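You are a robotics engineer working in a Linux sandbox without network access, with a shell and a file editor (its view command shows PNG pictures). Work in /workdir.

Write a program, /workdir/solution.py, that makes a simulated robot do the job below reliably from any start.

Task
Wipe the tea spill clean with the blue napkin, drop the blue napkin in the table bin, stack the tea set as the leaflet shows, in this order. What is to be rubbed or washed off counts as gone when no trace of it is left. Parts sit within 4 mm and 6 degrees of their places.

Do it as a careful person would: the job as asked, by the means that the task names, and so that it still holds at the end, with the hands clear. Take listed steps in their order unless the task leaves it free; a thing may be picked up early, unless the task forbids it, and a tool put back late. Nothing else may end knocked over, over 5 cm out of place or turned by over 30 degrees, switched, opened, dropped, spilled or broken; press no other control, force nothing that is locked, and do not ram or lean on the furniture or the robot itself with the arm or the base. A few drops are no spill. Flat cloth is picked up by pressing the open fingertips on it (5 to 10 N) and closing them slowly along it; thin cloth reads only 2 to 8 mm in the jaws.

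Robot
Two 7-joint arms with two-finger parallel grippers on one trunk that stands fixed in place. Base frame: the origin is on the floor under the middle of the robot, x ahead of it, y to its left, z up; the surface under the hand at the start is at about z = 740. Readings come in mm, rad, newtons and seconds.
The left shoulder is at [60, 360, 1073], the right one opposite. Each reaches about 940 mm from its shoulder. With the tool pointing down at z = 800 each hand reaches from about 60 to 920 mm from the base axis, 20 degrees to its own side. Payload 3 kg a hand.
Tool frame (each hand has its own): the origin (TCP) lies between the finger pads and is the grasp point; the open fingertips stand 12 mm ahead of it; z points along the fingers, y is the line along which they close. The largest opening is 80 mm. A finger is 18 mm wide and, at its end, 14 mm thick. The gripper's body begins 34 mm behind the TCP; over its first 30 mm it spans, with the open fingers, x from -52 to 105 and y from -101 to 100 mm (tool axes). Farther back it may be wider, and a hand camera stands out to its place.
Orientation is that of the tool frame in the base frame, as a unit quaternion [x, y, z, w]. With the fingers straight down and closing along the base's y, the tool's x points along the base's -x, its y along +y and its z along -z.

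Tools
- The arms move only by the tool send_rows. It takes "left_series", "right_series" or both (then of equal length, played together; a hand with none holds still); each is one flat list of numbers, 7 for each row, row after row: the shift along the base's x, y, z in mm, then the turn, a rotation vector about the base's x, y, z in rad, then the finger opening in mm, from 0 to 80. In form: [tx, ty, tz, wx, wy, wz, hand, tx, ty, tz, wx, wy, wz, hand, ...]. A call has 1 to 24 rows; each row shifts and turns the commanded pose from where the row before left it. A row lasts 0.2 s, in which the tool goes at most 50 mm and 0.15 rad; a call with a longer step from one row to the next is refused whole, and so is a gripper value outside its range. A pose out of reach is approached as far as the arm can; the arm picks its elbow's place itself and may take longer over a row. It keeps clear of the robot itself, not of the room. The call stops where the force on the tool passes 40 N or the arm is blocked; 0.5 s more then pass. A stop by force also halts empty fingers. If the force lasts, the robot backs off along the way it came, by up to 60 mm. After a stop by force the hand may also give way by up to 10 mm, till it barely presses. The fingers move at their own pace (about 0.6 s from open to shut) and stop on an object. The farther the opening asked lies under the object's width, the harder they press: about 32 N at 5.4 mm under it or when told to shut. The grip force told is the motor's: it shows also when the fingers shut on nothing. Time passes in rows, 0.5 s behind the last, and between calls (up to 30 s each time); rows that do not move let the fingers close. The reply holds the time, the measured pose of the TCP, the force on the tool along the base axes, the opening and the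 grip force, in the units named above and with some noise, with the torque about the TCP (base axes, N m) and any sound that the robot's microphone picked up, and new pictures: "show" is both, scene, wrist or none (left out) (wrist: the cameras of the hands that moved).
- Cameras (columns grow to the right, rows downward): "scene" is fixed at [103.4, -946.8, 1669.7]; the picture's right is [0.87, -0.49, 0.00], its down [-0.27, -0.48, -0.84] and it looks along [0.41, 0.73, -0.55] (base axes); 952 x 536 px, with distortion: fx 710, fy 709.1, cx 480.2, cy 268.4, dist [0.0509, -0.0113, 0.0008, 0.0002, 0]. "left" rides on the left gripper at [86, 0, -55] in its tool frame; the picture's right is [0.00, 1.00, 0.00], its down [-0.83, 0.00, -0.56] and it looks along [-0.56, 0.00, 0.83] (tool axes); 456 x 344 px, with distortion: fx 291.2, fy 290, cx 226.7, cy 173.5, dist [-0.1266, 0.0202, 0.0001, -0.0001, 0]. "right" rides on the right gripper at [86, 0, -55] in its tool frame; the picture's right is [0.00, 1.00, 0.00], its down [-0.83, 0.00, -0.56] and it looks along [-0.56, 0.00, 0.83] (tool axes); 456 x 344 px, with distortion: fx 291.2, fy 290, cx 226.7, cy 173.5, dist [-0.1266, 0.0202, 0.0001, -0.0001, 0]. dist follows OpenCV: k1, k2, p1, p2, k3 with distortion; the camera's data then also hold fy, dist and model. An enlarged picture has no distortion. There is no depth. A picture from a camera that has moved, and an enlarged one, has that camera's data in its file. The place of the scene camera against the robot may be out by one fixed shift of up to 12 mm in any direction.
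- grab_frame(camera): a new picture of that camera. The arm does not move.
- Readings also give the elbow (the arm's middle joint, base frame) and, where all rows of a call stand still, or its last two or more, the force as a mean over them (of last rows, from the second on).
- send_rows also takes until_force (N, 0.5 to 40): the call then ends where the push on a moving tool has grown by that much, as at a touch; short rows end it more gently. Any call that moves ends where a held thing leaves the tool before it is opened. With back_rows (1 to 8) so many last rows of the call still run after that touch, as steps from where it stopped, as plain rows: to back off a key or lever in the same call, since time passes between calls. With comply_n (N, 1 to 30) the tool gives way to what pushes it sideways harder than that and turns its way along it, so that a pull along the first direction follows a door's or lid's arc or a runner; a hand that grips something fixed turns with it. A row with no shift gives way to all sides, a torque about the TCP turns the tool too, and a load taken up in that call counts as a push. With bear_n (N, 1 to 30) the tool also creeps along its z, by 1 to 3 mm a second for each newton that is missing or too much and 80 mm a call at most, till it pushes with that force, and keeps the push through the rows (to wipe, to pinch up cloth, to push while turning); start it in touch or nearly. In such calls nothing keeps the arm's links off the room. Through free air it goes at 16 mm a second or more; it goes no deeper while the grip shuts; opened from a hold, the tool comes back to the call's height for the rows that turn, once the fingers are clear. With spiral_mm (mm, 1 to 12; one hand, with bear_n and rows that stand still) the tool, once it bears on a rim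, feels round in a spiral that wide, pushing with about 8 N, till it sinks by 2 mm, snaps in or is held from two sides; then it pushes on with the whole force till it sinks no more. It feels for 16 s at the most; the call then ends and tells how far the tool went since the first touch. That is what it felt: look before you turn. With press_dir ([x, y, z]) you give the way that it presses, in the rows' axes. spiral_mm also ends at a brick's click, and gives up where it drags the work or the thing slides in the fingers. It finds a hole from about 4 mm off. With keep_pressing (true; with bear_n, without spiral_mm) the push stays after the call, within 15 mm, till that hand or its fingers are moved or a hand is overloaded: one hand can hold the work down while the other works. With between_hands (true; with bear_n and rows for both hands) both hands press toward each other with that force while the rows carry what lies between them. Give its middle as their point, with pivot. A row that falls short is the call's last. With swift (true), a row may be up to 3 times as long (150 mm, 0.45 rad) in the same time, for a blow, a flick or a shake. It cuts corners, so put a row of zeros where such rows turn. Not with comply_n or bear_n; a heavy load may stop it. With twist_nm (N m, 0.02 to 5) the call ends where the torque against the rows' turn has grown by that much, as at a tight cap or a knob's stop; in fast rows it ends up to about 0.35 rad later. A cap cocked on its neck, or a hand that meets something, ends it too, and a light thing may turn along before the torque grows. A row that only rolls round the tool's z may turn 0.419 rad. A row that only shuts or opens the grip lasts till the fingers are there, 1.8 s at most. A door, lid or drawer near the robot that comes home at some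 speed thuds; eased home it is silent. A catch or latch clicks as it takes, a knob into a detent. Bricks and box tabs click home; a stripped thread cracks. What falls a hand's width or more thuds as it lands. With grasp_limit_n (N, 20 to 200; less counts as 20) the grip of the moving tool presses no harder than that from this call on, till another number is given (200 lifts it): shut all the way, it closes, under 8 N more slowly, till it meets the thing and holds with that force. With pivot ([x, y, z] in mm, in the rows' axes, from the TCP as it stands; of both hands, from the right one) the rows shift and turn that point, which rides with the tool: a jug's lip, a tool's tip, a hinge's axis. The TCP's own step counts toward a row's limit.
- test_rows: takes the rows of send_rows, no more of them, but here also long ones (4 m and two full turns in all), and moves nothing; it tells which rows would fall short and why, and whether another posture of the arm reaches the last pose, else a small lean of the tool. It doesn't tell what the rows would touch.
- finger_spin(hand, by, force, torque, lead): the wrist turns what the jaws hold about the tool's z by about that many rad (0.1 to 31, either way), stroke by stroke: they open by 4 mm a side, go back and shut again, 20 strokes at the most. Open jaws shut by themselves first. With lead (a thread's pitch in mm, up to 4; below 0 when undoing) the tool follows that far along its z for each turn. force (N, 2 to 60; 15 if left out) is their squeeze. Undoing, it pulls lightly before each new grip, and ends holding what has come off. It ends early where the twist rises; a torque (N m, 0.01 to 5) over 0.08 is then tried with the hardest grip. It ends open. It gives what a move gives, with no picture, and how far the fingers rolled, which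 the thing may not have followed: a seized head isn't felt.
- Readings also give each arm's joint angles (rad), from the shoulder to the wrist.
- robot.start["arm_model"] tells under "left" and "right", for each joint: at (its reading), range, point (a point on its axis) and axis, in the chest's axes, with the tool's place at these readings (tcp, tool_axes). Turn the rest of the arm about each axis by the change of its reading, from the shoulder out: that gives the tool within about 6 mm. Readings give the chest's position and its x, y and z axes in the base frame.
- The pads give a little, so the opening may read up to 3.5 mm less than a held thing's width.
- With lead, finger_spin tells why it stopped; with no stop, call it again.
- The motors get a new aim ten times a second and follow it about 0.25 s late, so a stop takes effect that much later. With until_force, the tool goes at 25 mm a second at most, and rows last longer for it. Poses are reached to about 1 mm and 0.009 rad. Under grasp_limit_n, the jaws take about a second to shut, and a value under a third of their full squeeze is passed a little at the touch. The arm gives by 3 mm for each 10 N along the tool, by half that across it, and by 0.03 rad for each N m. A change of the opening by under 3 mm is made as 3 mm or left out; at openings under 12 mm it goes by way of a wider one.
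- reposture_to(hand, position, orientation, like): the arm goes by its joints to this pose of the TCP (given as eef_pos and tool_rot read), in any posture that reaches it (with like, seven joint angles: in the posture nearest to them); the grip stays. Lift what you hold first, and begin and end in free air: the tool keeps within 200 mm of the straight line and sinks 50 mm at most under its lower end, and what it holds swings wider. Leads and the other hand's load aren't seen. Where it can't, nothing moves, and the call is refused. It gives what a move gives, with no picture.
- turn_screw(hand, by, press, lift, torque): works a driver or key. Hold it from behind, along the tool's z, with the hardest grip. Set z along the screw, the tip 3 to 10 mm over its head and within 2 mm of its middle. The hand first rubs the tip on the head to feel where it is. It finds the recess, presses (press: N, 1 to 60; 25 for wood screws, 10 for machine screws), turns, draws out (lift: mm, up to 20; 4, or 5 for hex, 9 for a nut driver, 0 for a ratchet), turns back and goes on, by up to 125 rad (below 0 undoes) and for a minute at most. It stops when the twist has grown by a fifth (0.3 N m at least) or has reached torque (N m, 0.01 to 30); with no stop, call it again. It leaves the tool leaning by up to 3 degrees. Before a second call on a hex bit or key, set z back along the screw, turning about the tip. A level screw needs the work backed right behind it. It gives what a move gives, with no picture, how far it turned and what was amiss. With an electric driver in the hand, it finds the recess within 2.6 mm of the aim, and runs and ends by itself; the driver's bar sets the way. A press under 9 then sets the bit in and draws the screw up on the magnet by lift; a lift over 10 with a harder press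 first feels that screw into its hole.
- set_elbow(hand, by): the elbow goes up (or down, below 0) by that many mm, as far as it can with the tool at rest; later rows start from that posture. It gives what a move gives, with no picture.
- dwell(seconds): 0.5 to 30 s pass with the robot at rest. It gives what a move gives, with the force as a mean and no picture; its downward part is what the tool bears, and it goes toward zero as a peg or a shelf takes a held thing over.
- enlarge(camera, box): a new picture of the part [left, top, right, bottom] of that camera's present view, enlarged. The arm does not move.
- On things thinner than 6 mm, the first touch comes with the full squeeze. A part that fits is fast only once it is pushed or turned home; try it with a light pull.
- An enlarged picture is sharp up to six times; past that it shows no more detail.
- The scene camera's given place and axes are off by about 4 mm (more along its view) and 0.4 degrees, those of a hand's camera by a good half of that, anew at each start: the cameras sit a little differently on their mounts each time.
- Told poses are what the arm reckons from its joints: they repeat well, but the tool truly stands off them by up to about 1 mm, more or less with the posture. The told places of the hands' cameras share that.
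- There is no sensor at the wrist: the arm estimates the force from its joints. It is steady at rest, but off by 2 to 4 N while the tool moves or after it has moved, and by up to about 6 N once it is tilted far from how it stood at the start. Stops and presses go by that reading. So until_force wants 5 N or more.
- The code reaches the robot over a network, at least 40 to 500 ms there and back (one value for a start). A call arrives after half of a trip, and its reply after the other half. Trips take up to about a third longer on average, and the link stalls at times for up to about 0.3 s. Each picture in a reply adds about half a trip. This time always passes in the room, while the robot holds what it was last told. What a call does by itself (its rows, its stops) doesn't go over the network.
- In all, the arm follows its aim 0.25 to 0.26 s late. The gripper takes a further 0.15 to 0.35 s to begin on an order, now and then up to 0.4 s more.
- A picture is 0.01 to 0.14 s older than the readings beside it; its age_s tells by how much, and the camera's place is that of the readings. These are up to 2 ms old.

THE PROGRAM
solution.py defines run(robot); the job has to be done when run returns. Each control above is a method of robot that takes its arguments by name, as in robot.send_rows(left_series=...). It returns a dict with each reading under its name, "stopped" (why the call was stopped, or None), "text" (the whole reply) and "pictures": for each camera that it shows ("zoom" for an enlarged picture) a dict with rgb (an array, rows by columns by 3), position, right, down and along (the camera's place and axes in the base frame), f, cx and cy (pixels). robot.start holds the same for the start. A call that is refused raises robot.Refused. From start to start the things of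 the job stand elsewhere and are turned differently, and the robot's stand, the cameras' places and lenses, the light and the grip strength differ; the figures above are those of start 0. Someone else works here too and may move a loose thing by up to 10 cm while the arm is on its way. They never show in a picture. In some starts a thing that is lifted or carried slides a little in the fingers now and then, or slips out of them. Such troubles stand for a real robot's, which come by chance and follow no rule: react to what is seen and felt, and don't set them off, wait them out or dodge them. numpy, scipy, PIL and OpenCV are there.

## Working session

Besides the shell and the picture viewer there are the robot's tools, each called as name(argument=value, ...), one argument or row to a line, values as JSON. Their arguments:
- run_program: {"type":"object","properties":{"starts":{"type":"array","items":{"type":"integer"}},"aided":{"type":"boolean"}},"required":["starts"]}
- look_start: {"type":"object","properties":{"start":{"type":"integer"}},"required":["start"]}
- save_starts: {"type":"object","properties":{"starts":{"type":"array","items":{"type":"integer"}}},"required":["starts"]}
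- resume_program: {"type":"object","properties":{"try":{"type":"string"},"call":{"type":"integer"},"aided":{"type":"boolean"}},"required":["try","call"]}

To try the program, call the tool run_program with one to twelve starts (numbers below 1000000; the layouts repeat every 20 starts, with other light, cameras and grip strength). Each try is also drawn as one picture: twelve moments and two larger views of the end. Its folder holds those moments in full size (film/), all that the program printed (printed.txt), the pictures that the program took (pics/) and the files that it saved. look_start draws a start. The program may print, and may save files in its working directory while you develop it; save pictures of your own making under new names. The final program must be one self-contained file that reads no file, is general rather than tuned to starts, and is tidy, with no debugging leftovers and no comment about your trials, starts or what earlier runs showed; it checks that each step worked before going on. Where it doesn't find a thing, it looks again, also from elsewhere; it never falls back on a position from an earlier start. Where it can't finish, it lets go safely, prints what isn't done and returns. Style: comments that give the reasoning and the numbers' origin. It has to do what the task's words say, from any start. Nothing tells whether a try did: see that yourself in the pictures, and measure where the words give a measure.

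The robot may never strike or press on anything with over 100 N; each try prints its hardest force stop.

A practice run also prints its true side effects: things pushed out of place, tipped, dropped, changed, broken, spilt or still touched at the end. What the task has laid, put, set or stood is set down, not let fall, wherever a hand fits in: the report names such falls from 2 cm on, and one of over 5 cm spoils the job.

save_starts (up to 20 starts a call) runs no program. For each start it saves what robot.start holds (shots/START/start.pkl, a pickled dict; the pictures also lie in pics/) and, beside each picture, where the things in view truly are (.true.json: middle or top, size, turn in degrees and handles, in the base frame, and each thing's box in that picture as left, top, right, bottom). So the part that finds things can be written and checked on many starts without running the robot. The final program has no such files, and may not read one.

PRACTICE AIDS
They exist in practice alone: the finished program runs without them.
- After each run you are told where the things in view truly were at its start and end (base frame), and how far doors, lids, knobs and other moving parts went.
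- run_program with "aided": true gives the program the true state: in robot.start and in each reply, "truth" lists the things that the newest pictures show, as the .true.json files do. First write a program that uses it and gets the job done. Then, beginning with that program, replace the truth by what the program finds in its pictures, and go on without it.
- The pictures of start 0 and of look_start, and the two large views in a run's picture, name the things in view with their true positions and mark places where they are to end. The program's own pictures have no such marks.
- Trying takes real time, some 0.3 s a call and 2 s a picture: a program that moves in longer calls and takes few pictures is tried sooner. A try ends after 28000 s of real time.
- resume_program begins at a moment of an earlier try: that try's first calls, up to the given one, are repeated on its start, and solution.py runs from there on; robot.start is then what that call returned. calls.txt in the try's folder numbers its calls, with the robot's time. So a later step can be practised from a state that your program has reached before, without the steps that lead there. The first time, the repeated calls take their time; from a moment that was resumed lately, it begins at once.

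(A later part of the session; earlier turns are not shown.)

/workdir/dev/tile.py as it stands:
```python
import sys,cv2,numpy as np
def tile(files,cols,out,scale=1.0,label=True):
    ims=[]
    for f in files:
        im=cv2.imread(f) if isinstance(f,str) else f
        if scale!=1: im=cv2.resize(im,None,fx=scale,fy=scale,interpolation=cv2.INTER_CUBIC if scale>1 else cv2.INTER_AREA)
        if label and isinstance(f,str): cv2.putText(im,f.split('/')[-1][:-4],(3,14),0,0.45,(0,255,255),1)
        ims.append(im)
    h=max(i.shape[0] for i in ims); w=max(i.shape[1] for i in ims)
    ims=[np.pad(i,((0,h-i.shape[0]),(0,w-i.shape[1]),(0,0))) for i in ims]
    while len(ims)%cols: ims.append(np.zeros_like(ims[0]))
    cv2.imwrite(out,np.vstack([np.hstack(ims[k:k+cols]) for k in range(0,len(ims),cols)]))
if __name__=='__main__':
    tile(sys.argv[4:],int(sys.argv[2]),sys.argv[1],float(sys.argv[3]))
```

```bash
cd /workdir && sed -n 420,610p dev/p5_job.py && cat dev/p4_arm.py
```

```text
        raise Trouble("traces of tea are left")

    # ---- step 2: the bin

    def discard(self):
        arm = next((arm for arm in self.arms if arm.load), None)
        if arm is None and not self.napkin_in_bin():
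            arm = self.nearest_arm(self.things["bin"].pos)
            self.take_napkin(arm)
        if arm:
            self.drop(arm)
            if not self.napkin_in_bin():
                raise Trouble("the napkin is not in the bin")

    def drop(self, arm):
        """Let go over the bin's middle or a little short of it, as low as the hand fits."""
        target, obstacles = self.things["bin"], self.obstacles()
        outward = heading(arm.azimuth(target.pos))
        options = []
        for yaw, lean, short, z in product(YAWS, range(0, 36, 7), (0, 10, 20), (105, 120, 135)):
            pose = tool(target.pos - short * outward + z * UP, yaw, lean * DEG)
            cost = self.cost(arm, pose, OPEN, obstacles) + lean / 20 + short / 10 + z / 30
            options.append((cost, pose))
        cost, pose = min(options, key=lambda option: option[0])
        if cost == np.inf:
            raise Trouble("the bin is out of reach")
        self.use(arm).travel(pose.at_height(CRUISE))
        self.check_napkin(arm)
        arm.move(pose, 15)
        self.let_go(arm)

    def napkin_in_bin(self):
        view = self.look_down(self.things["bin"].pos, 300)
        target = self.inspect(view, "bin")
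        square = grid(target.shape.radius, CELL)
        mouth = square[norm(square) < target.shape.radius] + target.shape.height * UP
        _, red, yellow, _ = view.tones_at(target.to_base(mouth))
        return is_blue(red, yellow).sum() * CELL ** 2 > 500  # a tenth of it, as it lies folded

    def block_is_home(self):
        """Within half of what the task allows. A turn of 15 degrees moves its corners by 12 mm."""
        if "block" not in self.things:
            raise Trouble("can't see the block")
        block, home = self.things["block"], self.block_home
        # It looks the same after half a turn, but it has never been turned that far.
        turned = wrap(block.yaw - home.yaw, np.pi)
        self.things["block"] = block.at(block.pos, turn(turned * UP) @ home.rot)
        return norm(block.pos - home.pos) < 25 and abs(turned) < 15 * DEG

    def put_block_back(self):
        if self.block_home and not self.block_is_home():
            arm = self.shift("block", [self.block_home])
            self.inspect(arm.look(), "block")

    # ---- step 3: the tea set

    def seat(self, name):
        """Where a part belongs: centred, with its handle over the middle of the trivet's right side.

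        Each part has 1 mm of play or more in the one below. That goes toward the trivet's middle,
        so that offsets do not add up.
        """
        base, trivet = self.things[STACK[name][0]], self.things["trivet"]
        inward = (trivet.pos - base.pos) * (1, 1, 0)
        place = base.pos + inward / max(norm(inward), 1) + STACK[name][1] * UP
        return Thing(name, place, turn((wrap(trivet.yaw, np.pi / 2) - np.pi / 2) * UP))

    def misfit(self, name):
        """How far a part is from its place, as a share of the task's 4 mm and 6 degrees."""
        thing, seat = self.things[name], self.seat(name)
        turned = abs(wrap(thing.yaw - seat.yaw)) if thing.shape.period else 0
        off_centre = norm((thing.pos - self.things["trivet"].pos)[:2])
        return max(norm(thing.pos - seat.pos) / 4, off_centre / 4, turned / (6 * DEG))

    def review(self, arm):
        """Measure the top of the stack and whatever shows under it, all in one picture."""
        view = arm.look()
        *lower, top = "trivet", *self.parts_on("trivet")
        self.inspect(view, top)
        for name in reversed(lower):
            self.measure(view, name, 4)

    def next_part(self):
        """The lowest part that is not in its place. The one on top is put right twice for less
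        than that, since the cameras may err by a quarter of the margin."""
        for name in STACK:
            final = self.parts_on(name) or self.placings[name] > 2
            if self.misfit(name) > (1 if final else 0.75):
                return name
        return None

    def hand_over(self, name):
        """Set a part down between the arms, where one grip can bring it on to its seat."""
        thing, seat = self.things[name], self.seat(name)
        spots = self.free_spots(thing, (600, 0, TABLE))[:20]
        self.shift(name, (goal for spot, spin in product(spots, (0, 1.5, -1.5))
                          if self.plans(goal := spot.moved(spin=spin * UP), seat, AWKWARD)))

    def stack_part(self, name):
        plan = self.choose(self.plans(self.things[name], self.seat(name), AWKWARD))
        if plan is None:
            self.hand_over(name)
            return
        # The seat is measured with the hand as it will be when it sets the part down, so that
        # the arm's own error, which depends on its posture, drops out.
        arm = plan.arm
        arm.travel(hover(plan.place))
        self.review(arm)
        if self.next_part() == name:
            seat = self.seat(name)
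            goal = seat if seat.shape.period else seat.at(seat.pos, plan.goal.rot)
            self.take(arm, name, plan.pick)
            self.lift(arm, goal)
            self.set_down(arm, goal)
            self.placings[name] += 1
            self.review(arm)

    def stack(self):
        for _ in range(20):
            name = self.next_part()
            if name is None:
                return
            # What sits on a misplaced part comes off first. So does a misplaced teapot itself:
            # it hides the cup, which may have turned with it.
            in_the_way = self.parts_on("cup" if name == "teapot" else name)
            if in_the_way:
                self.hand_over(in_the_way[-1])
            else:
                self.stack_part(name)
        raise Trouble("a part does not stay in its place")

    # ---- when something goes wrong

    def put_down(self, arm):
        """Put the load back where it stood, or the napkin on a free part of the table."""
        if arm.held.name in GRIPS:
            self.check_hold(arm)
            self.set_down(arm, self.things[arm.held.name])
        elif spots := self.free_spots(arm.load[0], self.tea.mean(0)):
            arm.travel(hover(tool(spots[0].pos, arm.azimuth(spots[0].pos))))
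            arm.lower(TABLE + 25, 4)

    def make_safe(self):
        """Empty the hands and draw them up."""
        for arm in self.arms:
            if arm.load:
                with suppress(Trouble):
                    self.put_down(self.use(arm))
            if arm.load:
                self.let_go(arm)
            if arm.pose.pos[2] < CRUISE:
                arm.move(arm.pose.at_height(CRUISE), 20)
            if arm.opening < OPEN:
                arm.fingers(OPEN)


def attempt(job, aim, step, errors):
    """Try a step till it works, from a fresh look after each trouble. Tells whether it did."""
    for count in range(ATTEMPTS):
        try:
            if count or job.table is None:
                job.make_safe()
                job.survey()
            step()
            return True
        except errors as trouble:
            print(f"Trying to {aim}: {trouble}")
    return False


def run(robot):
    job, errors = Job(robot), (Trouble, robot.Refused)
    steps = [("wipe the spill", job.wipe), ("drop the napkin in the bin", job.discard),
             ("put the napkin's block back", job.put_block_back), ("stack the tea set", job.stack)]
    while steps and attempt(job, *steps[0], errors):
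        steps.pop(0)
    try:
        job.make_safe()
        for arm in job.arms:
            arm.park()
    except errors as trouble:
        print(f"Drawing the hands back: {trouble}")
    print("Not done: " + "; ".join(aim for aim, _ in steps) if steps else "Done.")
# -------------------------------------------------------------------- arms

CRUISE = TABLE + 220  # an empty hand at this height clears the finished stack (175 mm) by 30 mm
OPEN = 80.0
TOUCH = 8.0  # N: twice the error of the force reading while the arm moves


class Arm:
    """One arm with its gripper and camera."""

    def __init__(self, robot, name):
        self.robot, self.name = robot, name
        self.side = 1 if name == "left" else -1
        self.reading = robot.start
        self.shoulder = np.add(robot.start["chest position"], (60, 360 * self.side, 0))
        self.mount = np.zeros(6)
        self.calibrated = False
        self.opening = OPEN  # as last asked for
        self.load = None  # what it holds: the thing, and the tool's pose when it was there

    @property
    def pose(self):
        return Pose(self.reading[self.name + "_eef_pos"],
                    Rotation.from_quat(self.reading[self.name + "_tool_rot"]).as_matrix())

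    @property
    def width(self):
        return self.reading[self.name + "_gripper_width"]

    @property
    def held(self):
        thing, pose = self.load
        return thing.carried(pose, self.pose)

    def azimuth(self, point):
        return bearing(point - self.shoulder)

    def roll(self, pose):
        """About how far the last joint is from the middle of its range of 164 degrees each way."""
        return wrap(pose.yaw - self.azimuth(pose.pos) + self.side * 45 * DEG)

    def spare_reach(self, pose):
        """The wrist lies 207 mm behind the TCP, 88 mm aside and 719 mm at most from the shoulder."""
        shoulder = pose.to_own(self.shoulder)
        return 719 - np.hypot(norm(shoulder[:2]) - 88, shoulder[2] + 207)

    def strain(self, pose):
        """A cost that grows toward the arm's limits and is infinite close to them."""
        reach, roll = self.spare_reach(pose), abs(self.roll(pose)) / DEG
        if reach < 12 or roll > 140:
            return np.inf
        return max(0, 40 - reach) / 15 + (roll / 110) ** 4

    def rows(self, start, goal, shares):
        """Rows through the given shares of the way, turning the way that the last joint allows."""
        def tilt(pose):
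            return turn_of(pose.rot @ tool(pose.pos, pose.yaw).rot.T)

        spin = self.roll(goal) - self.roll(start) + self.azimuth(goal.pos) - self.azimuth(start.pos)
        rows, last = [], start
        for share in shares:
            # An empty hand keeps its lean while it turns. With a load the lean turns along,
            # which keeps the load upright.
            swing = spin * UP * (self.load is not None)
            lean = turn(share * swing) @ ((1 - share) * tilt(start) + share * turn(-swing) @ tilt(goal))
            pose = tool(start.pos + share * (goal.pos - start.pos), start.yaw + share * spin).moved(spin=lean)
            rows.append([*(pose.pos - last.pos), *turn_of(pose.rot @ last.rot.T), self.opening])
            last = pose
        return rows

    def series(self, rows):
        return {self.name + "_series": [float(value) for row in rows for value in row]}

    def can_follow(self, poses):
        """Ask the robot whether the arm gets through these poses from where it is."""
        rows = [row for start, goal in zip([self.pose, *poses], poses)
                for row in self.rows(start, goal, (1 / 3, 2 / 3, 1))]
        return "fall short" not in self.robot.test_rows(**self.series(rows))["text"]

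    def send(self, rows, **options):
        """Play rows. Tells whether a touch that was asked for ended them; other stops are trouble."""
        for first in range(0, len(rows), 24):
            self.reading = self.robot.send_rows(**self.series(rows[first:first + 24]), **options)
            if stop := self.reading["stopped"]:
                if "as was asked" in stop:
                    return True
                if "left the tool" in stop:
                    self.load = None
                raise Trouble(stop)
        return False

    def move(self, goal, step=45.0):
        """Go straight to a pose, easing in and out, by at most `step` mm a row."""
        whole = np.array(self.rows(self.pose, goal, np.arange(1, 9) / 8))
        length = 8 * max(norm(whole[:, :3]).max(), 330 * norm(whole[:, 3:6]).max())  # 50 mm : 0.15 rad
        count = int(np.ceil(length / (step if self.load is None else min(step, 30)))) + 2
        speeds = np.minimum(np.minimum(np.arange(count), np.arange(count)[::-1]) + 0.5, 2)
        self.send(self.rows(self.pose, goal, np.cumsum(speeds) / speeds.sum()))
        if norm(goal.pos - self.pose.pos) > 12 or norm(turn_of(goal.rot @ self.pose.rot.T)) > 0.1:
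            raise Trouble(f"the {self.name} arm fell short of {goal.pos.round()}")

    def settle(self, goal):
        """Go to a pose and make up for what the arm misses it by."""
        self.move(goal)
        self.send(self.rows(self.pose, goal, [1]))

    def travel(self, goal, height=CRUISE):
        """Go to a pose by way of a height that clears what lies between."""
        if self.pose.pos[2] < height - 3:
            self.move(self.pose.at_height(height))
        if goal.pos[2] < height - 3:
            self.move(goal.at_height(height))
        self.settle(goal)

    def park(self):
        """Wait beside the table's front edge, where the other arm never has to go."""
        goal = tool(self.shoulder + (350, 160 * self.side, 0), 0)
        if norm(self.pose.pos - goal.pos) > 20:
            self.travel(goal)

    def lower(self, z, step):
        """Go down to that height by `step` mm a row. Tells whether a touch came first."""
        drop = self.pose.pos[2] - z
        count = int(np.ceil(drop / step))
        return count > 0 and self.send([[0, 0, -drop / count, 0, 0, 0, self.opening]] * count,
                                       until_force=TOUCH)

    def fingers(self, opening):
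        self.opening = opening
        self.send([[0] * 6 + [opening]] * 2)

    def look(self, at=None, masked=True):
        """A picture; with points to look at, enlarged to those."""
        data = self.robot.grab_frame(camera=self.name)["pictures"][self.name]
        if at is not None:
            camera = Camera(data, self.mount)
            uv = np.clip(camera.project(at), 25, camera.size - 25)
            box = [int(edge) for edge in (*uv.min(0) - 25, *uv.max(0) + 25)]
            data = self.robot.enlarge(camera=self.name, box=box)["pictures"]["zoom"]
        return View(data, self.mount, gripper_corners(self.pose, self.width)[:4] if masked else ())

    def calibrate(self):
        pose = self.pose
        pads = [(pose.to_base(points), tangents @ pose.rot.T) for points, tangents in map(pad_edges, (-1, 1))]
        self.calibrated = calibrate([self.look(points, masked=False) for points, _ in pads], pads) > 0.6
        if not self.calibrated:
            self.mount[:] = 0
```

```bash
cd /workdir && cat dev/p1_shapes.py dev/p3_find.py
```

```text
from collections import Counter, namedtuple
from contextlib import suppress
from copy import copy
from itertools import product

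import cv2
import numpy as np
from scipy import ndimage
from scipy.optimize import least_squares
from scipy.spatial import cKDTree
from scipy.spatial.transform import Rotation

TABLE = 740.0  # height of the table top, from the task sheet
UP = np.array([0.0, 0.0, 1.0])
DEG = np.pi / 180


class Trouble(Exception):
    """A step did not go as planned. It may be worth another attempt."""


# ---------------------------------------------------------------- geometry

def turn(vector):
    return Rotation.from_rotvec(vector).as_matrix()


def turn_of(matrix):
    return Rotation.from_matrix(matrix).as_rotvec()


def heading(angle):
    """The level unit vector(s) at that angle from the x axis."""
    return np.stack([np.cos(angle), np.sin(angle), np.zeros_like(angle)], -1)


def bearing(vector):
    return np.arctan2(vector[1], vector[0])


def wrap(angle, period=2 * np.pi):
    return (angle + period / 2) % period - period / 2


def norm(vectors):
    return np.linalg.norm(vectors, axis=-1)


def unit(vectors):
    return vectors / np.maximum(norm(vectors), 1e-9)[..., None]


def along(line, step):
    """Points about `step` apart on a polyline, and the segment that each lies on."""
    points, segments = [], []
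    for a, b in zip(line[:-1], line[1:]):
        count = max(1, round(norm(b - a) / step))
        points += [a + (b - a) * (k + 0.5) / count for k in range(count)]
        segments += [b - a] * count
    return np.array(points), np.array(segments)


def grid(span, step):
    """Level shifts of up to `span` each way."""
    return np.array([(x, y, 0.0) for x, y in product(np.arange(-span, span + 0.01, step), repeat=2)])


def circle(radius, z):
    """Points and tangents of a level circle round the z axis."""
    angles = np.linspace(0, 2 * np.pi, 64 if radius > 15 else 24, endpoint=False)
    return radius * heading(angles) + z * UP, heading(angles + np.pi / 2)


class Pose:
    """A place and three axes (the columns of `rot`) in the base frame."""

    def __init__(self, pos, rot):
        self.pos, self.rot = np.array(pos, float), rot

    @property
    def yaw(self):
        return bearing(self.rot[:, 1]) - np.pi / 2  # by the y axis, which a tool keeps level

    @property
    def tilt(self):
        return np.arccos(min(1.0, abs(self.rot[2, 2])))

    def to_base(self, points):
        return points @ self.rot.T + self.pos

    def to_own(self, points):
        return (points - self.pos) @ self.rot

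    def at(self, pos, rot):
        twin = copy(self)
        twin.pos, twin.rot = np.array(pos, float), rot
        return twin

    def moved(self, shift=(0, 0, 0), spin=(0, 0, 0)):
        return self.at(self.pos + shift, turn(spin) @ self.rot)

    def at_height(self, z):
        return self.at((*self.pos[:2], z), self.rot)

    def carried(self, start, end):
        """Where this comes to if it rides with something that goes from `start` to `end`."""
        return self.at(end.to_base(start.to_own(self.pos)), end.rot @ start.rot.T @ self.rot)


def tool(pos, yaw, lean=0.0):
    """A tool pose with the fingers down, leaning toward `yaw` and closing square to it.

    The camera looks that way too, from behind the fingers.
    """
    return Pose(pos, turn(yaw * UP) @ turn((0, np.pi - lean, 0)))


# ------------------------------------------------------------------ shapes
# A shape stands on z = 0 of its own frame. It tells which edges show from a viewpoint (to fit
# it to a picture), how deep a point lies in it (what it hides) and its skin (what to keep off).

class Turned:
    """A body of revolution, with tubes in its x-z plane for handle (+x) and spout."""

    def __init__(self, profile, mouth=None, tubes=()):
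        self.profile = np.array(profile, float)  # (radius, z) from the foot up
        self.mouth = mouth  # inner radius at the top
        self.tubes = [np.array(tube, float) for tube in tubes]  # (x, z, radius)
        self.radius, self.height = self.profile.max(0)
        self.period = 2 * np.pi if tubes else 0  # the turn after which it looks the same
        self.beads = np.vstack([along(tube, 4)[0] for tube in self.tubes] + [np.zeros((0, 3))])
        self.centres = np.insert(self.beads[:, :2], 1, 0, axis=1)
        self.skin = np.vstack(
            [circle(r, z)[0][::2] for r, z in [*along(self.profile, 12)[0], *self.profile[[0, -1]]]]
            + [self.centres + self.beads[:, 2:] * side for side in np.r_[np.eye(3), -np.eye(3)]])
        widest = self.profile[self.profile[:, 0] == self.radius][-1]
        self.marks = [circle(*self.profile[-1]), circle(*((mouth, self.height) if mouth else widest))]

    def depth(self, points):
        z = points[..., 2]
        wall = np.interp(z, self.profile[:, 1], self.profile[:, 0]) - norm(points[..., :2])
        depth = np.minimum(wall, np.minimum(z, self.height - z))
        if self.tubes:
            near = abs(points[..., 1]) < self.beads[:, 2].max()
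            inside = self.beads[:, 2] - norm(points[near][:, None] - self.centres)
            depth[near] = np.maximum(depth[near], inside.max(1))
        return depth

    def edges(self, eye):
        found = [circle(self.mouth, self.height)] if self.mouth else []
        slopes = unit(np.diff(np.vstack([(0, 0), self.profile, (0, self.height)]), axis=0))
        for corner, below, above in zip(self.profile, slopes[:-1], slopes[1:]):
            # A sharp convex corner always shows, a blunt one only where it is the outline.
            points, tangents = circle(*corner)
            outward, sight = np.cross(tangents, UP), eye - points
            faces = [((s[1] * outward - s[0] * UP) * sight).sum(1) > 0 for s in (below, above)]
            bend = wrap(bearing(above) - bearing(below))
            shown = (bend > 60 * DEG) | (bend > 0) & (faces[0] != faces[1])
            found.append((points[shown], tangents[shown]))
        # The outline of each cone of the wall: where its normal is square to the line of sight.
        (r, z), (dr, dz) = (a.T for a in along(self.profile, 3))
        cosine = (r + (eye[2] - z) * dr / np.maximum(dz, 1e-6)) / max(norm(eye[:2]), 1e-6)
        shown = abs(cosine) < 1
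        for side in (-1, 1):
            outward = heading(bearing(eye) + side * np.arccos(cosine[shown]))
            found.append((outward * r[shown, None] + UP * z[shown, None],
                          unit(outward * dr[shown, None] + UP * dz[shown, None])))
            for tube in self.tubes:
                beads, steps = along(tube, 2.5)
                centres, tangents = (np.insert(a[:, :2], 1, 0, axis=1) for a in (beads, steps))
                across = unit(np.cross(tangents, eye - centres))
                found.append((centres + side * beads[:, 2:] * across, unit(tangents)))
        return tuple(np.vstack(part) for part in zip(*found))


class Slab:
    """A plate with rounded corners. With `sag`, its top arches down to both y sides."""

    def __init__(self, length, width, height, corner, sag=0.0, disc=None):
        self.half = np.array([length, width]) / 2
        self.height, self.corner, self.sag = height, corner, sag
        self.radius = norm(self.half - corner) + corner
        self.period = np.pi / 2 if length == width else np.pi
        ways = heading((np.arange(4)[:, None] + np.linspace(0.01, 0.99, 4)).ravel() * np.pi / 2)
        corners = np.sign(ways[:, :2]) * (self.half - corner) + corner * ways[:, :2]
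        flat, steps = along(np.vstack([corners, corners[0]]), 4)
        outline = self.on_top(flat), unit(self.on_top(flat + 0.01 * steps) - self.on_top(flat))
        self.marks = [outline, circle(disc, height)] if disc else [outline]
        self.skin = np.vstack([outline[0], outline[0] * (1, 1, 0 if sag == 0 else 1),
                               *(self.on_top(flat[::2] * share) for share in (0.6, 0.2))])

    def top(self, y):
        return self.height - self.sag * (y / self.half[1]) ** 2

    def on_top(self, flat):
        return np.c_[flat, self.top(flat[:, 1])]

    def depth(self, points):
        beyond = abs(points[..., :2]) - (self.half - self.corner)
        side = self.corner - norm(np.maximum(beyond, 0)) - np.minimum(beyond.max(-1), 0)
        z = points[..., 2]
        return np.minimum(side, np.minimum(z, self.top(points[..., 1]) - z))

    def edges(self, eye):
        return tuple(np.vstack(part) for part in zip(*self.marks))


def handle(root, reach, low, high, bend=12.0, radius=4.2):
    """The centre line of a C-shaped handle."""
    arc = [(reach - bend + bend * np.sin(a), bend - bend * np.cos(a))
           for a in np.linspace(0, np.pi / 2, 4)]
    line = [(root, high), *[(x, high - z) for x, z in arc],
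            *[(x, low + z) for x, z in arc[::-1]], (root, low)]
    return [(x, z, radius) for x, z in line]


# The things' own dimensions in mm, measured on close-up pictures of them.
SHAPES = {
    "trivet": Slab(155.6, 155.6, 7, corner=14, disc=54),
    "cup": Turned([(35, 0), (40.7, 12.5), (40.6, 66)], 36.4, [handle(41, 68.2, 16, 52)]),
    "teapot": Turned([(30, 0), (34, 3), (34, 8), (40, 8), (46.6, 17), (47.5, 34), (44.8, 54),
                      (31.5, 68.5), (31.6, 74)], 27.5,
                     [handle(47, 74, 20.8, 55.3), [(-47, 32, 9), (-63.5, 39, 8), (-77.3, 68, 4.7)]]),
    "strainer": Turned([(21, 0), (26.5, 7), (26.5, 52), (30.6, 52), (30.6, 62)], 24.1),
    "lid": Turned([(19, 0), (22.5, 3), (22.5, 9), (31.8, 9), (31.8, 10.8), (7, 18), (8.5, 20.5),
                   (8.5, 30.7), (6, 33)]),
    "bin": Turned([(83.5, 0), (87.5, 100)]),
    "napkin": Slab(110, 105.5, 24.2, corner=1, sag=14.5),  # as it lies draped over its block
    "block": Slab(80, 45, 18, corner=3),  # up to where its edges round off
}


class Thing(Pose):
    """A shape at a place; `pos` is the middle of its foot."""

    def __init__(self, name, pos, rot=np.eye(3)):
        super().__init__(pos, rot)
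        self.name, self.shape = name, SHAPES[name]

    @property
    def skin(self):
        return self.to_base(self.shape.skin)

    def hides(self, points, eye, margin=-0.4):
        """Whether it, grown by `margin`, stands between each point and the eye.

        The default shrinks it a little, so that it does not hide its own outline.
        """
        points, eye = self.to_own(points), self.to_own(eye)
        middle = self.shape.height / 2 * UP
        size = norm(self.shape.skin - middle).max() + abs(margin)
        rays = unit(eye - points)
        nearest = ((middle - points) * rays).sum(1)
        close = norm(points + rays * np.maximum(nearest, 0)[:, None] - middle) < size
        steps = np.maximum(nearest[close, None] + np.arange(-size, size, 3.0), 0)
        hidden = np.zeros(len(points), bool)
        hidden[close] = (self.shape.depth(
            points[close, None] + rays[close, None] * steps[..., None]) > -margin).any(1)
        return hidden


def gripper_boxes(opening):
    """The gripper as boxes (low and high corner, tool frame); the first four are the fingers.

    Sizes are from the task sheet, split up after a side view of the gripper.
    """
    w = opening / 2
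    return np.array([
        [(-9, w, -9), (9, w + 14, 12)], [(-9, -w - 14, -9), (9, -w, 12)],
        [(-11, w + 7, -34), (11, w + 26, -9)], [(-11, -w - 26, -34), (11, -w - 7, -9)],
        [(-19, -101, -60), (19, 101, -34)],  # palm
        [(-32, -104, -110), (32, 104, -60)],
        [(68, -18, -90), (110, 18, -42)],  # camera
        [(-53, -15, -88), (-26, 15, -34)],  # fitting opposite the camera
        [(-60, -60, -300), (60, 60, -110)],  # wrist
    ], float)


def gripper_corners(pose, opening):
    """The corners of each of those boxes, in the base frame."""
    return [pose.to_base(np.array(list(product(*box.T)))) for box in gripper_boxes(opening)]


def pad_edges(side):
    """Points and tangents of the straight edges of one black pad, wide open, in the tool frame."""
    lines = np.array([[(9, 0.5, 10.3), (9, 7, 10.3)], [(9, 8.9, 8), (9, 8.9, -3)],
                      [(7, 8.3, -3.8), (-9, 8.3, -3.8)], [(-9.9, 7.5, -3.8), (-9.9, 2, -3.8)]])
    parts = [along((line + (0, 40, 0)) * (1, side, 1), 0.5) for line in lines]
    return [np.vstack(part) for part in zip(*parts)]


# ----------------------------------------------------------- finding things

CELL = 2.0  # mm
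# A chart of the table top, wider than the arms reach.
CHART = np.stack(np.meshgrid(np.arange(400, 1100, CELL), np.arange(-700, 700, CELL), TABLE,
                             indexing="ij"), -1)[:, :, 0]


def cells(points):
    """The chart indices of the cells under the points."""
    index = np.int32(np.round((points - CHART[0, 0])[..., :2] / CELL))
    return tuple(np.moveaxis(np.clip(index, 0, np.subtract(CHART.shape[:2], 1)), -1, 0))


def edge_chart(views, height):
    """The pictures' edges cast onto a level plane: only those at that height coincide.

    An edge is a complex number at twice its normal's angle, so that its sign does not matter.
    """
    total, count = 0, 0.5
    for view in views:
        uv = view.project(CHART + height * UP)
        flat, seen = sample(view.smooth, uv), sample(view.clear, uv)
        slope = np.gradient(flat, axis=0) + 1j * np.gradient(flat, axis=1)
        total += seen * (slope ** 2).sum(2) / ((abs(slope) ** 2).sum(2) + (1.5 * view.grain) ** 2)
        count += seen
    return total / count


def guesses(name, views, count=5):
    """The places on the table where the shape's level outlines match the pictures best."""
    shape = SHAPES[name]
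    spectra = {z: np.fft.fft2(edge_chart(views, z)) for z in {p[0, 2] for p, _ in shape.marks}}
    rots = [turn(a * UP) for a in np.arange(0, shape.period if isinstance(shape, Slab) else DEG, 3 * DEG)]
    scores = []
    for rot in rots:
        spectrum = 0
        for points, tangents in shape.marks:
            stamp = np.zeros(CHART.shape[:2], complex)
            np.add.at(stamp, tuple(np.int32(np.round(-(rot @ points.T)[:2] / CELL))),
                      -np.exp(-2j * bearing(rot @ tangents.T)))
            spectrum += np.fft.fft2(stamp) * spectra[points[0, 2]]
        scores.append(np.float32(np.fft.ifft2(spectrum).real))
    best = np.max(scores, 0)
    peaks = np.argwhere(best == ndimage.maximum_filter(best, 15))
    return [Thing(name, CHART[i, j], rots[np.argmax([score[i, j] for score in scores])])
            for i, j in peaks[np.argsort(-best[tuple(peaks.T)])[:count]]]


def confirm(thing, views, others):
    """The thing fitted to far pictures, or None if they do not show it about there.

    Each picture is judged by a fit of its own, since they disagree by a few millimetres.
    """
    views = [view for view in views if view.shows(thing.skin).mean() > 0.6]
    fits = [refine(slide(thing, [view], others, 4, 1), [view], others) for view in views]
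    shares = [support(fit, [view], others) for fit, view in zip(fits, views)]
    if not views or np.mean(sorted(shares)[-2:]) < SEEN:
        return None
    return refine(fits[np.argmax(shares)], views, others, reaches=(3, 2))


def find(name, views, others):
    """The thing where it stands on the table, or None."""
    for guess in guesses(name, views, 3):
        if isinstance(guess.shape, Turned):
            nearest = sorted(views, key=lambda view: norm(view.eye - guess.pos))[:2]
            guess = swivel(guess, nearest, others, np.pi)
        if thing := confirm(guess, views, others):
            return thing
    return None


def largest_patch(weights):
    """The connected patch of non-zero cells that weighs most."""
    labels, count = ndimage.label(weights)
    return labels == 1 + np.argmax(ndimage.sum(weights, labels, np.arange(1, count + 2)))


def inset(mask):
    """How far each cell lies inside the mask, in mm."""
    return CELL * ndimage.distance_transform_edt(mask)


def is_blue(red, yellow):
    """The napkin reads about -0.21 in red and -0.33 in yellow; ask for over half of that."""
    return (red < -0.11) & (yellow < -0.18)


def is_tea(red, yellow, share):
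    """Tea reads about 0.2 in red and 0.45 in yellow; ask for that hue and a share of that depth."""
    return (red + yellow > share * 0.65) & (yellow > red) & (yellow < 4 * red)


def bare_table(views):
    """The chart cells that show the plain table top: smooth, untinted and all of a piece."""
    bare = False
    for view in views:
        light, red, yellow, shown = view.tones_at(CHART)
        plain = shown & (norm(np.dstack(np.gradient(light))) < 0.025) & (np.hypot(red, yellow) < 0.12)
        # Going 6 mm in and out again cuts off what hangs on by a thread, like white paper.
        bare |= inset(~largest_patch(inset(plain) > 6)) <= 6
    return bare


def find_napkin(views, bare):
    """The napkin on the table or None, and whether it lies draped over its block."""
    table = cv2.fillConvexPoly(np.uint8(bare), cv2.convexHull(cv2.findNonZero(np.uint8(bare))), 1)
    votes = 0
    for view in views:
        light, red, yellow, shown = view.tones_at(CHART + 12 * UP)
        votes += table * shown * np.where(is_blue(red, yellow) & (light > -0.6), 1, -0.9)
    patch = CHART[largest_patch(votes > 0)]
    if len(patch) * CELL ** 2 < 2500:  # under a quarter of its area
        return None, False
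    angle = cv2.minAreaRect(np.float32(patch[:, :2]))[2] * DEG
    lays = [Thing("napkin", patch.mean(0), turn((angle + a) * UP)) for a in (0, np.pi / 2)]
    fits = [fit for lay in lays if (fit := confirm(lay, views, ()))]
    return max(fits, key=lambda fit: support(fit, views), default=lays[0]), bool(fits)


class Table:
    """What is known of the table top apart from the things of the job."""

    def __init__(self, views, bare, things):
        sights = [view.tones_at(CHART, things) for view in views]
        hidden = np.any([view.shows(CHART) for view in views], 0) & ~np.any([s[3] for s in sights], 0)
        free = inset(inset(~(bare | hidden)) <= 16) > 16  # closed over the things' shadows
        self.room = inset(free)
        # What has table all round it is flat. What runs on out of sight behind the table's free
        # part stands up, as the leaflet does, which rises by 2 mm for each 1 mm that it leans back.
        flat = ndimage.binary_fill_holes(free)
        self.skyline = TABLE + (np.maximum.accumulate(flat) & ~flat) * (30 + 2 * inset(~flat))
        # A stain on the table shows at the same place from everywhere; the leaflet's browns don't.
        votes = sum(shown * np.where(is_tea(red, yellow, 0.5), 1, -1) for _, red, yellow, shown in sights)
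        self.tea = CHART[largest_patch(np.maximum(votes, 0) * (inset(flat) > 40) * ~bare)]

    def headroom(self, points):
        """About how near the points come to what stands up; its slope halves the height over it."""
        under = self.skyline[cells(points)]
        return ((points[:, 2] - under)[under > TABLE] / 2).min(initial=100)


def traces(view, patch, things):
    """The points of a fine square of table points at which a close picture shows tea."""
    _, red, yellow, shown = view.tones_at(patch, things)
    if not shown.any():
        raise Trouble("can't see the place of the spill")
    tea = shown & is_tea(red - np.median(red[shown]), yellow - np.median(yellow[shown]), 0.25)
    return patch[ndimage.binary_opening(tea)]
```

```bash
cd /workdir && cat dev/p2_vision.py dev/spy.py dev/off.py dev/ed.py dev/lg.sh
```

```text
# ---------------------------------------------------------------- pictures

def sample(image, uv):
    """The image's values at pixel places given in an array of any shape (..., 2)."""
    flat = uv.reshape(-1, 2).astype(np.float32)
    rows = np.pad(flat, ((0, 1024 - len(flat) % 1024), (0, 0))).reshape(-1, 1024, 2)
    values = cv2.remap(image, rows, None, cv2.INTER_LINEAR, borderMode=cv2.BORDER_CONSTANT)
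    return values.reshape(-1, *image.shape[2:])[:len(flat)].reshape(uv.shape[:-1] + image.shape[2:])


class Camera:
    """A hand camera at one moment.

    `mount` is the shift and turn (camera axes) by which it sits off its told pose. All pictures
    of a hand share that array, so calibrating it corrects the earlier pictures too.
    """

    def __init__(self, data, mount):
        self.told_axes = np.array([data["right"], data["down"], data["along"]]).T
        self.told_eye = np.array(data["position"])
        self.focal = np.array([data["f"], data.get("fy", data["f"])])
        self.centre = np.array([data["cx"], data["cy"]]) - 0.5  # told from the pixel's corner
        self.dist = np.array(data.get("dist", np.zeros(5)), float)
        self.size = np.array(data["rgb"].shape[1::-1])
        self.mount = mount

    @property
    def axes(self):
        return self.told_axes @ turn(self.mount[3:])

    @property
    def eye(self):
        return self.told_eye + self.told_axes @ self.mount[:3]

    def project(self, points):
        local = (points - self.eye) @ self.axes
        x, y = (np.clip(local[..., k] / np.maximum(local[..., 2], 1e-3), -1.5, 1.5) for k in (0, 1))
        k1, k2, p1, p2, k3 = self.dist
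        r2 = x * x + y * y
        gain = 1 + r2 * (k1 + r2 * (k2 + r2 * k3)) + 2 * (p1 * y + p2 * x)
        return np.stack([x * gain + p2 * r2, y * gain + p1 * r2], -1) * self.focal + self.centre

    def rays(self, uv):
        plain = cv2.undistortPoints(((uv - self.centre) / self.focal)[:, None], np.eye(3), self.dist)
        return unit(np.c_[plain[:, 0], np.ones(len(uv))] @ self.axes.T)

    def pixels_per_mm(self, point):
        return self.focal[0] / max((point - self.eye) @ self.axes[:, 2], 30.0)


class View(Camera):
    """A picture. Its channels are logarithms (brightness, red against green, yellow against
    blue), in which exposure and colour cast are mere offsets that edges do not feel."""

    def __init__(self, data, mount, screens=()):
        super().__init__(data, mount)
        self.rgb = np.ascontiguousarray(data["rgb"])
        red, green, blue = np.log(self.rgb.astype(np.float32) + 20).transpose(2, 0, 1)
        self.tones = np.dstack([(red + green + blue) / 3, red - green, (red + green) / 2 - blue])
        # Colour counts double: the glaze differs from the table in tint more than in brightness.
        self.smooth = cv2.GaussianBlur(self.tones * np.float32([1, 2, 2]), (0, 0), 0.9)
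        self.slopes = [cv2.Sobel(self.smooth, -1, 1 - k, k, scale=1 / 8) for k in (0, 1)]
        # Most of any picture is smooth, so its median slope tells the grain.
        self.grain = max(2.5 * np.median(norm(np.dstack(self.slopes))), 0.008)
        self.clear = self.mask_off(screens)
        self.tones -= np.median(self.tones[self.clear > 0], 0)  # most of it is plain table

    def mask_off(self, screens):
        """A picture that is 0 on and near the hull of each set of points, and 1 elsewhere."""
        hulls = np.zeros(self.tones.shape[:2], np.uint8)
        for points in screens:
            cv2.fillConvexPoly(hulls, cv2.convexHull(np.int32(self.project(points))), 1)
        return np.float32(ndimage.binary_erosion(hulls == 0, iterations=4))

    def shows(self, points):
        return sample(self.clear, self.project(points)) > 0.5

    def tones_at(self, points, things=()):
        """The three tones at the points, and whether each shows past the things."""
        uv = self.project(points)
        shown = sample(self.clear * self.mask_off(thing.skin for thing in things), uv) > 0.5
        return *np.moveaxis(sample(cv2.GaussianBlur(self.tones, (0, 0), 1), uv), -1, 0), shown

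    def edge_at(self, uv, normals):
        """The slope across the normals, and how like an edge that is: 1 for a clear edge,
        -1 for one that crosses it, 0 on average in plain or patterned places."""
        gx, gy = (sample(slope, uv) for slope in self.slopes)
        nx, ny = normals[..., :1], normals[..., 1:]
        across, lengthwise = ((gx * nx + gy * ny) ** 2).sum(-1), ((gx * ny - gy * nx) ** 2).sum(-1)
        likeness = (across - lengthwise) / (across + lengthwise + self.grain ** 2)
        return np.sqrt(across), likeness * sample(self.clear, uv)

    def trace(self, points, tangents):
        """Where edge points fall in the picture, and their normals there."""
        uv = self.project(points)
        return uv, unit(self.project(points + 0.1 * tangents) - uv)[..., ::-1] * (1, -1)

    def outline(self, thing, others=()):
        """The thing's edge points and tangents that should show here, in the base frame."""
        points, tangents = thing.shape.edges(thing.to_own(self.eye))
        points, tangents = thing.to_base(points), tangents @ thing.rot.T
        shown = self.shows(points)
        for body in [thing, *(other for other in others if other.name != thing.name)]:
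            shown[shown] = ~body.hides(points[shown], self.eye)
        return points[shown], tangents[shown]

    def match(self, thing, others, reach):
        """Pair the thing's edge points with the picture's edges within `reach` mm.

        Gives the points (own frame), normals, edge pixels and weights (0: no edge there).
        """
        points, tangents = self.outline(thing, others)
        uv, normals = self.trace(points, tangents)
        span = max(reach * self.pixels_per_mm(thing.pos), 1.5)
        steps = np.arange(-np.ceil(2 * span) - 1, np.ceil(2 * span) + 2) / 2
        slope, likeness = self.edge_at(uv[:, None] + steps[:, None] * normals[:, None],
                                       normals[:, None])
        before, here, after = slope[:, :-2], slope[:, 1:-1], slope[:, 2:]
        weight = np.where((here >= before) & (here > after) & (likeness[:, 1:-1] > 0.35),
                          likeness[:, 1:-1], 0)
        offset = steps[1:-1] + 0.25 * (after - before) / np.maximum(2 * here - before - after, 1e-9)
        merit = weight * np.sqrt(here) * np.exp(-(steps[1:-1] / span) ** 2)
        best = np.arange(len(uv)), merit.argmax(1)
        offset = np.where(weight[best] > 0, offset[best], 0)
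        return thing.to_own(points), normals, uv + offset[:, None] * normals, weight[best]


# ------------------------------------------------- fitting shapes to pictures

SEEN = 0.58  # the least support of a real thing; stray edges alone give up to about 0.5
# How far a fit may shift (mm) and turn (rad) a thing, as standard deviations in base axes.
STANDING = np.array([10, 10, 0, 0, 0, 0.3])
CLOSE = np.array([10, 10, 1.5, 0, 0, 0.3])  # from close by, a picture tells the height as well
HELD = np.array([1, 1, 1, 0.01, 0.01, 0.03])
MOUNT = np.array([2.5, 2.5, 3.5, 0.004, 0.004, 0.004])  # the task sheet's mounting error


def slide(thing, views, others, span, step):
    """The thing shifted, by up to `span` mm each way, to where its edges show best."""
    shifts = grid(span, step)
    score = -1e-3 * norm(shifts)
    for view in views:
        points, tangents = (a[::2] for a in view.outline(thing, others))
        normals = view.trace(points, tangents)[1]
        score += view.edge_at(view.project(points + shifts[:, None]), normals)[1].sum(1)
    return thing.moved(shifts[score.argmax()])


def swivel(thing, views, others, span, step=3 * DEG):
    """The thing turned about its axis, by up to `span` each way, to where its edges show best."""
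    def score(candidate):
        # An edge that should show and doesn't counts against a turn; a hidden one is neutral.
        return sum((view.edge_at(*view.trace(*view.outline(candidate, others)))[1] - 0.25).sum()
                   for view in views)
    if not thing.shape.period:
        return thing
    return max((thing.moved(spin=a * thing.rot[:, 2]) for a in np.arange(-span, span, step)), key=score)


def refine(thing, views, others, freedom=STANDING, reaches=(1.5, 1.0, 0.7)):
    """Draw the thing's outline onto the nearby edges, looking less far each round."""
    def placed(scaled):
        change = np.zeros(6)
        change[freedom > 0] = scaled * freedom[freedom > 0]
        return thing.moved(change[:3], change[3:])

    def misfit(scaled):
        body = placed(scaled)
        gaps = np.concatenate([((view.project(body.to_base(points)) - edge) * normals).sum(1) * weight
                               for view, (points, normals, edge, weight) in zip(views, matches)])
        # Gaps beyond a pixel count little (Cauchy loss): shadows and glints are edges too.
        return np.r_[np.sign(gaps) * np.sqrt(np.log1p(gaps ** 2)), scaled]

    freedom = freedom * (1, 1, 1, 1, 1, thing.shape.period > 0)
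    best = np.zeros(np.count_nonzero(freedom))
    for reach in reaches:
        matches = [view.match(placed(best), others, reach) for view in views]
        best = least_squares(misfit, best, method="lm", max_nfev=60).x
    return placed(best)


def calibrate(views, pads):
    """Set a camera's mount by its own finger pads, one in each view. Tells whether they showed.

    Two spots in the picture fix the camera's shift and roll. Pitch and yaw stay open, but
    their 0.2 degrees come to under 0.5 mm within a hand's breadth of the fingers.
    """
    def misfit(scaled):
        views[0].mount[:] = scaled * MOUNT
        told = [view.project(points).mean(0) for view, (points, _) in zip(views, pads)]
        return np.r_[10 * np.ravel(np.subtract(told, seen)), scaled]

    for span, step in ((8, 0.2), (1.4, 0.07), (0.3, 0.015)):  # mm
        seen, shares = [], []
        for view, pad in zip(views, pads):
            uv, normals = view.trace(*pad)
            shifts = grid(span, step)[:, :2] * view.pixels_per_mm(pad[0][0])
            slope, likeness = view.edge_at(uv + shifts[:, None], normals)
            best = (np.sqrt(slope) * likeness).sum(1).argmax()
            seen.append(uv.mean(0) + shifts[best])
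            shares.append(likeness[best].mean())
        misfit(least_squares(misfit, np.zeros(6)).x)
    return min(shares)


def support(thing, views, others=()):
    """The share of the thing's expected edge points at which the pictures do show an edge.

    Twenty missing points are added, so that a mere glimpse cannot score well.
    """
    weights = np.concatenate([view.match(thing, others, 0.7)[3] for view in views] + [np.zeros(20)])
    return np.mean(weights > 0)




# ======== development only: logging ========
import builtins, pickle, time, traceback, functools
_L=open('log.txt','w',buffering=1); _T={}; _now=[0]; _n=[0]; _depth=[0]; _calls=[0]
np.set_printoptions(precision=1,suppress=True,linewidth=200)
_NAMES={'trivet':'square trivet','cup':'tea cup','teapot':'teapot','strainer':'tea strainer','lid':'teapot lid','bin':'table bin','napkin':'blue napkin','block':'napkin rest'}
def log(*a): builtins.print(f'{_calls[0]:3d} {_now[0]:6.1f}',' '*_depth[0],*a,file=_L)
def print(*a): builtins.print(*a); log('PRINT',*a)
def _truth(name):
    t=_T.get(_NAMES[name])
    if not t: return ''
    c=np.array(t.get('centre',t.get('top')),float)+{'cup':-17,'teapot':2}.get(name,0)*heading(t.get('yaw',0)*DEG)
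    return f" true {c[:2]} z{t.get('foot_top_z',c[2])} yaw {t.get('yaw')} tilt {t.get('tilt')}"
def _s(x):
    if isinstance(x,Thing): return f'{x.name}{x.pos} y{wrap(x.yaw)/DEG:.1f} t{x.tilt/DEG:.1f}'
    if isinstance(x,Pose): return f'{x.pos} y{wrap(x.yaw)/DEG:.0f} l{np.arcsin(np.clip(x.rot[:,2]@heading(x.yaw),-1,1))/DEG:.0f}'
    if isinstance(x,Plan): return f'cost {x.cost:.1f} {x.arm.name} {_s(x.pick)} -> {_s(x.place)}'
    if isinstance(x,Arm): return x.name
    if isinstance(x,View): return f'#{x.n}'
    if isinstance(x,np.ndarray) and x.ndim==2: return f'{len(x)}pts '+(f'{x.min(0)}..{x.max(0)}' if len(x) else '')
    if isinstance(x,list) and len(x)>5: return f'[{len(x)}]'
    if isinstance(x,(list,tuple)): return '('+', '.join(map(_s,x))+')'
    if isinstance(x,float): return f'{x:.2f}'
    return str(x)[:60]
def _wrap(cls,name,after=None):
    f=getattr(cls,name,None)
    if f is None: return
    @functools.wraps(f)
    def g(self,*a,**k):
        log(name,*map(_s,a)); _depth[0]+=1; t=time.process_time()
        try:
            r=f(self,*a,**k)
            if r is not None or after: log('=',_s(r) if r is not None else '',after(self,r,*a) if after else '',f'cpu {time.process_time()-t:.1f}')
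            return r
        finally: _depth[0]-=1
    setattr(cls,name,g)
_AFTER={'take_stock':lambda j,r,*a:f'draped {j.draped} tea {_s(j.table.tea)}'+''.join('\n              '+_s(t)+_truth(t.name) for t in j.things.values()),
 'measure':lambda j,r,v,n,*a:f'{_s(j.things[n])} sup {support(j.things[n],[v],j.others(n)):.2f}'+_truth(n),
 'next_part':lambda j,r:str([round(float(j.misfit(n)),2) for n in STACK]),
 'see_load':lambda j,r,arm:f'#{_n[0]-1} {_s(arm.held)} w {arm.width}'+_truth(arm.held.name),
 'take':lambda j,r,arm,*a:f'w {arm.width} intool {arm.pose.to_own(arm.held.pos)}','take_napkin':lambda j,r,arm,*a:f'w {arm.width}','rub':lambda j,r,arm,*a:f'w {arm.width}'}
for _m in [m for m in vars(Job) if not m.startswith('_') and m not in('others','use','nearest_arm','cost','obstacles','holds','plans','seat','is_seated','wipe_area','check_hold','check_napkin','parts_on','inspect','locate','misfit','clearance')]: _wrap(Job,_m,_AFTER.get(_m))
_wrap(Arm,'lower',lambda a,r,*x:f'{a.pose.pos} F{a.reading[a.name+"_contact_force"]}')
_wrap(Arm,'calibrate',lambda a,r,*x:f'{a.calibrated} {a.mount[:3]}')
_look=Arm.look
def _look2(self,*a,**k):
    v=_look(self,*a,**k); v.n=_n[0]; _n[0]+=1
    p=dict(self.robot.pic); p.update(cam=self.name,truth=dict(_T),mount=self.mount.copy(),state={k:x for k,x in self.reading.items() if k not in('pictures','truth','text','arm_model')},
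        things=[(t.name,t.pos,t.rot) for t in _job[0].things.values()],held=self.load and (self.held.name,self.held.pos,self.held.rot))
    p['png']=cv2.imencode('.png',p.pop('rgb'))[1]
    pickle.dump(p,open('shot%03d.pkl'%v.n,'wb')); return v
Arm.look=_look2
_job=[]; _init=Job.__init__
def _init2(self,robot): _job.append(self); _init(self,robot)
Job.__init__=_init2
class _Spy:
    def __init__(s,r): s.r=r; s.start=r.start; s.Refused=r.Refused; s.see(r.start)
    def see(s,x):
        for t in x.get('truth') or []:
            o=_T.get(t['name']); _T[t['name']]=t
            if o and 'centre' in o and 'centre' in t and norm(np.subtract(o['centre'],t['centre']))>3 and not any(a.load and _NAMES[a.held.name]==t['name'] for a in _job[0].arms): log('   truth moved',t['name'],o['centre'],'->',t['centre'],t.get('yaw'),t.get('tilt'))
    def __getattr__(s,n):
        def f(**k):
            x=getattr(s.r,n)(**k); _calls[0]+=1; _now[0]=x.get('time',_now[0]); s.see(x)
            for p in (x.get('pictures') or {}).values(): s.pic=p
            for a in (_job[0].arms if _job and n=='send_rows' else []):
                if a.load and a.name+'_series' in k: log('   . w',x[a.name+'_gripper_width'],x[a.name+'_grasp_force'],'z',x[a.name+'_eef_pos'][2],'F',x[a.name+'_contact_force'])
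            odd=[l[:230] for l in x['text'].split('\n') if not l.startswith(('left_','right_','chest','time','left joints','right joints','taken')) and 'as was asked' not in l and 'every row is in reach' not in l]
            if odd and n not in('enlarge',): log('  !',n,*odd)
            return x
        return f
_run=run
ATTEMPTS=int(open('/workdir/dev/attempts').read())
def run(robot):
    try: _run(_Spy(robot))
    except Exception: log(traceback.format_exc()); raise
    log('cpu',time.process_time())
"""offline helpers"""
import sys,pickle,glob,time,os
os.environ['OMP_NUM_THREADS']='1'
sys.path.insert(0,'/workdir/dev')
from tile import tile
for f in sorted(glob.glob('/workdir/dev/p[0-9]_*.py')): exec(compile(open(f).read(),f,'exec'),globals())
np.set_printoptions(precision=1,suppress=True,linewidth=160)
NAMES={'trivet':'square trivet','cup':'tea cup','teapot':'teapot','strainer':'tea strainer','lid':'teapot lid','bin':'table bin','napkin':'blue napkin','block':'napkin rest'}
def true_thing(n,T):
    t=T.get(NAMES[n])
    if t is None: return None
    c=np.array(t.get('centre',t.get('top')),float)
    if n=='napkin':
        k=np.array(t['own_corners']); yaw=bearing(k[3]+k[2]-k[0]-k[1])
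    else: yaw=t['yaw']*DEG+(np.pi/2 if n=='block' else 0)
    z=c[2]-SHAPES[n].height/2 if 'centre' in t and n!='napkin' else 740
    c=c+{'cup':-17,'teapot':2}.get(n,0)*heading(yaw); c[2]=z
    return Thing(n,c,turn(yaw*UP))
def shot(run,n):
    p=pickle.load(open(f'/workdir/runs/{run}/shot{n:03d}.pkl','rb')); p['rgb']=cv2.imdecode(p['png'],1)
    h=p['cam']; s=p['state']
    pose=Pose(s[h+'_eef_pos'],Rotation.from_quat(s[h+'_tool_rot']).as_matrix())
    v=View(p,p['mount'],[pose.to_base(np.array(list(product(*box.T)))) for box in gripper_boxes(s[h+'_gripper_width'])[:4]])
    v.pose=pose; v.truth=p['truth']; v.hand=h; v.state=s; v.things={n:Thing(n,a,b) for n,a,b in p['things']}; v.held=p['held'] and Thing(*p['held']); v.width=s[h+'_gripper_width']
    return v
def S(x): return f'{x.name}{x.pos} y{wrap(x.yaw)/DEG:.1f} t{x.tilt/DEG:.1f}'
def draw(v,things,others=(),k=1.5):
    im=cv2.resize(v.rgb[...,::-1],None,fx=k,fy=k,interpolation=cv2.INTER_CUBIC)
    for t in things:
        pts,n,e,w=v.match(t,others or things,0.7)
        for q,ww in zip(v.project(t.to_base(pts)),w):
            cv2.circle(im,tuple(np.int32(((q+.5)*k-.5)*16)),14,(0,255,0) if ww>0 else (0,0,255),-1,cv2.LINE_AA,4)
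    return im[:int(344*k)]
class FakeRobot:
    start=pickle.load(open('/workdir/shots/0/start.pkl','rb'))
def edit(p,pairs):
    import glob
    p=glob.glob('/workdir/dev/'+p+'*')[0]; s=open(p).read()
    for x in pairs:
        if len(x)==2:
            assert x[0] in s,(p,x[0]); s=s.replace(x[0],x[1],1)
        else:
            i=s.index(x[0]); j=s.index(x[1],i+1); s=s[:i]+x[2]+s[j:]
    open(p,'w').write(s)
#!/bin/sh
# lg.sh run from-pattern n
sed -n "/$2/,\$p" /workdir/runs/$1/log.txt | grep "sup 0\|= cost\|truth moved\|PRINT\|= True \[\|!\| #.* w \|= .* \[[0-9.]*, [0-9.]*, [0-9.]*, " | sed 's/ cpu.*//; s/  */ /g; s/intool//; s/ t0.0//; s/\.0\b//g' | cut -d' ' -f3- | cut -c1-170 | head -${3:-30}
```

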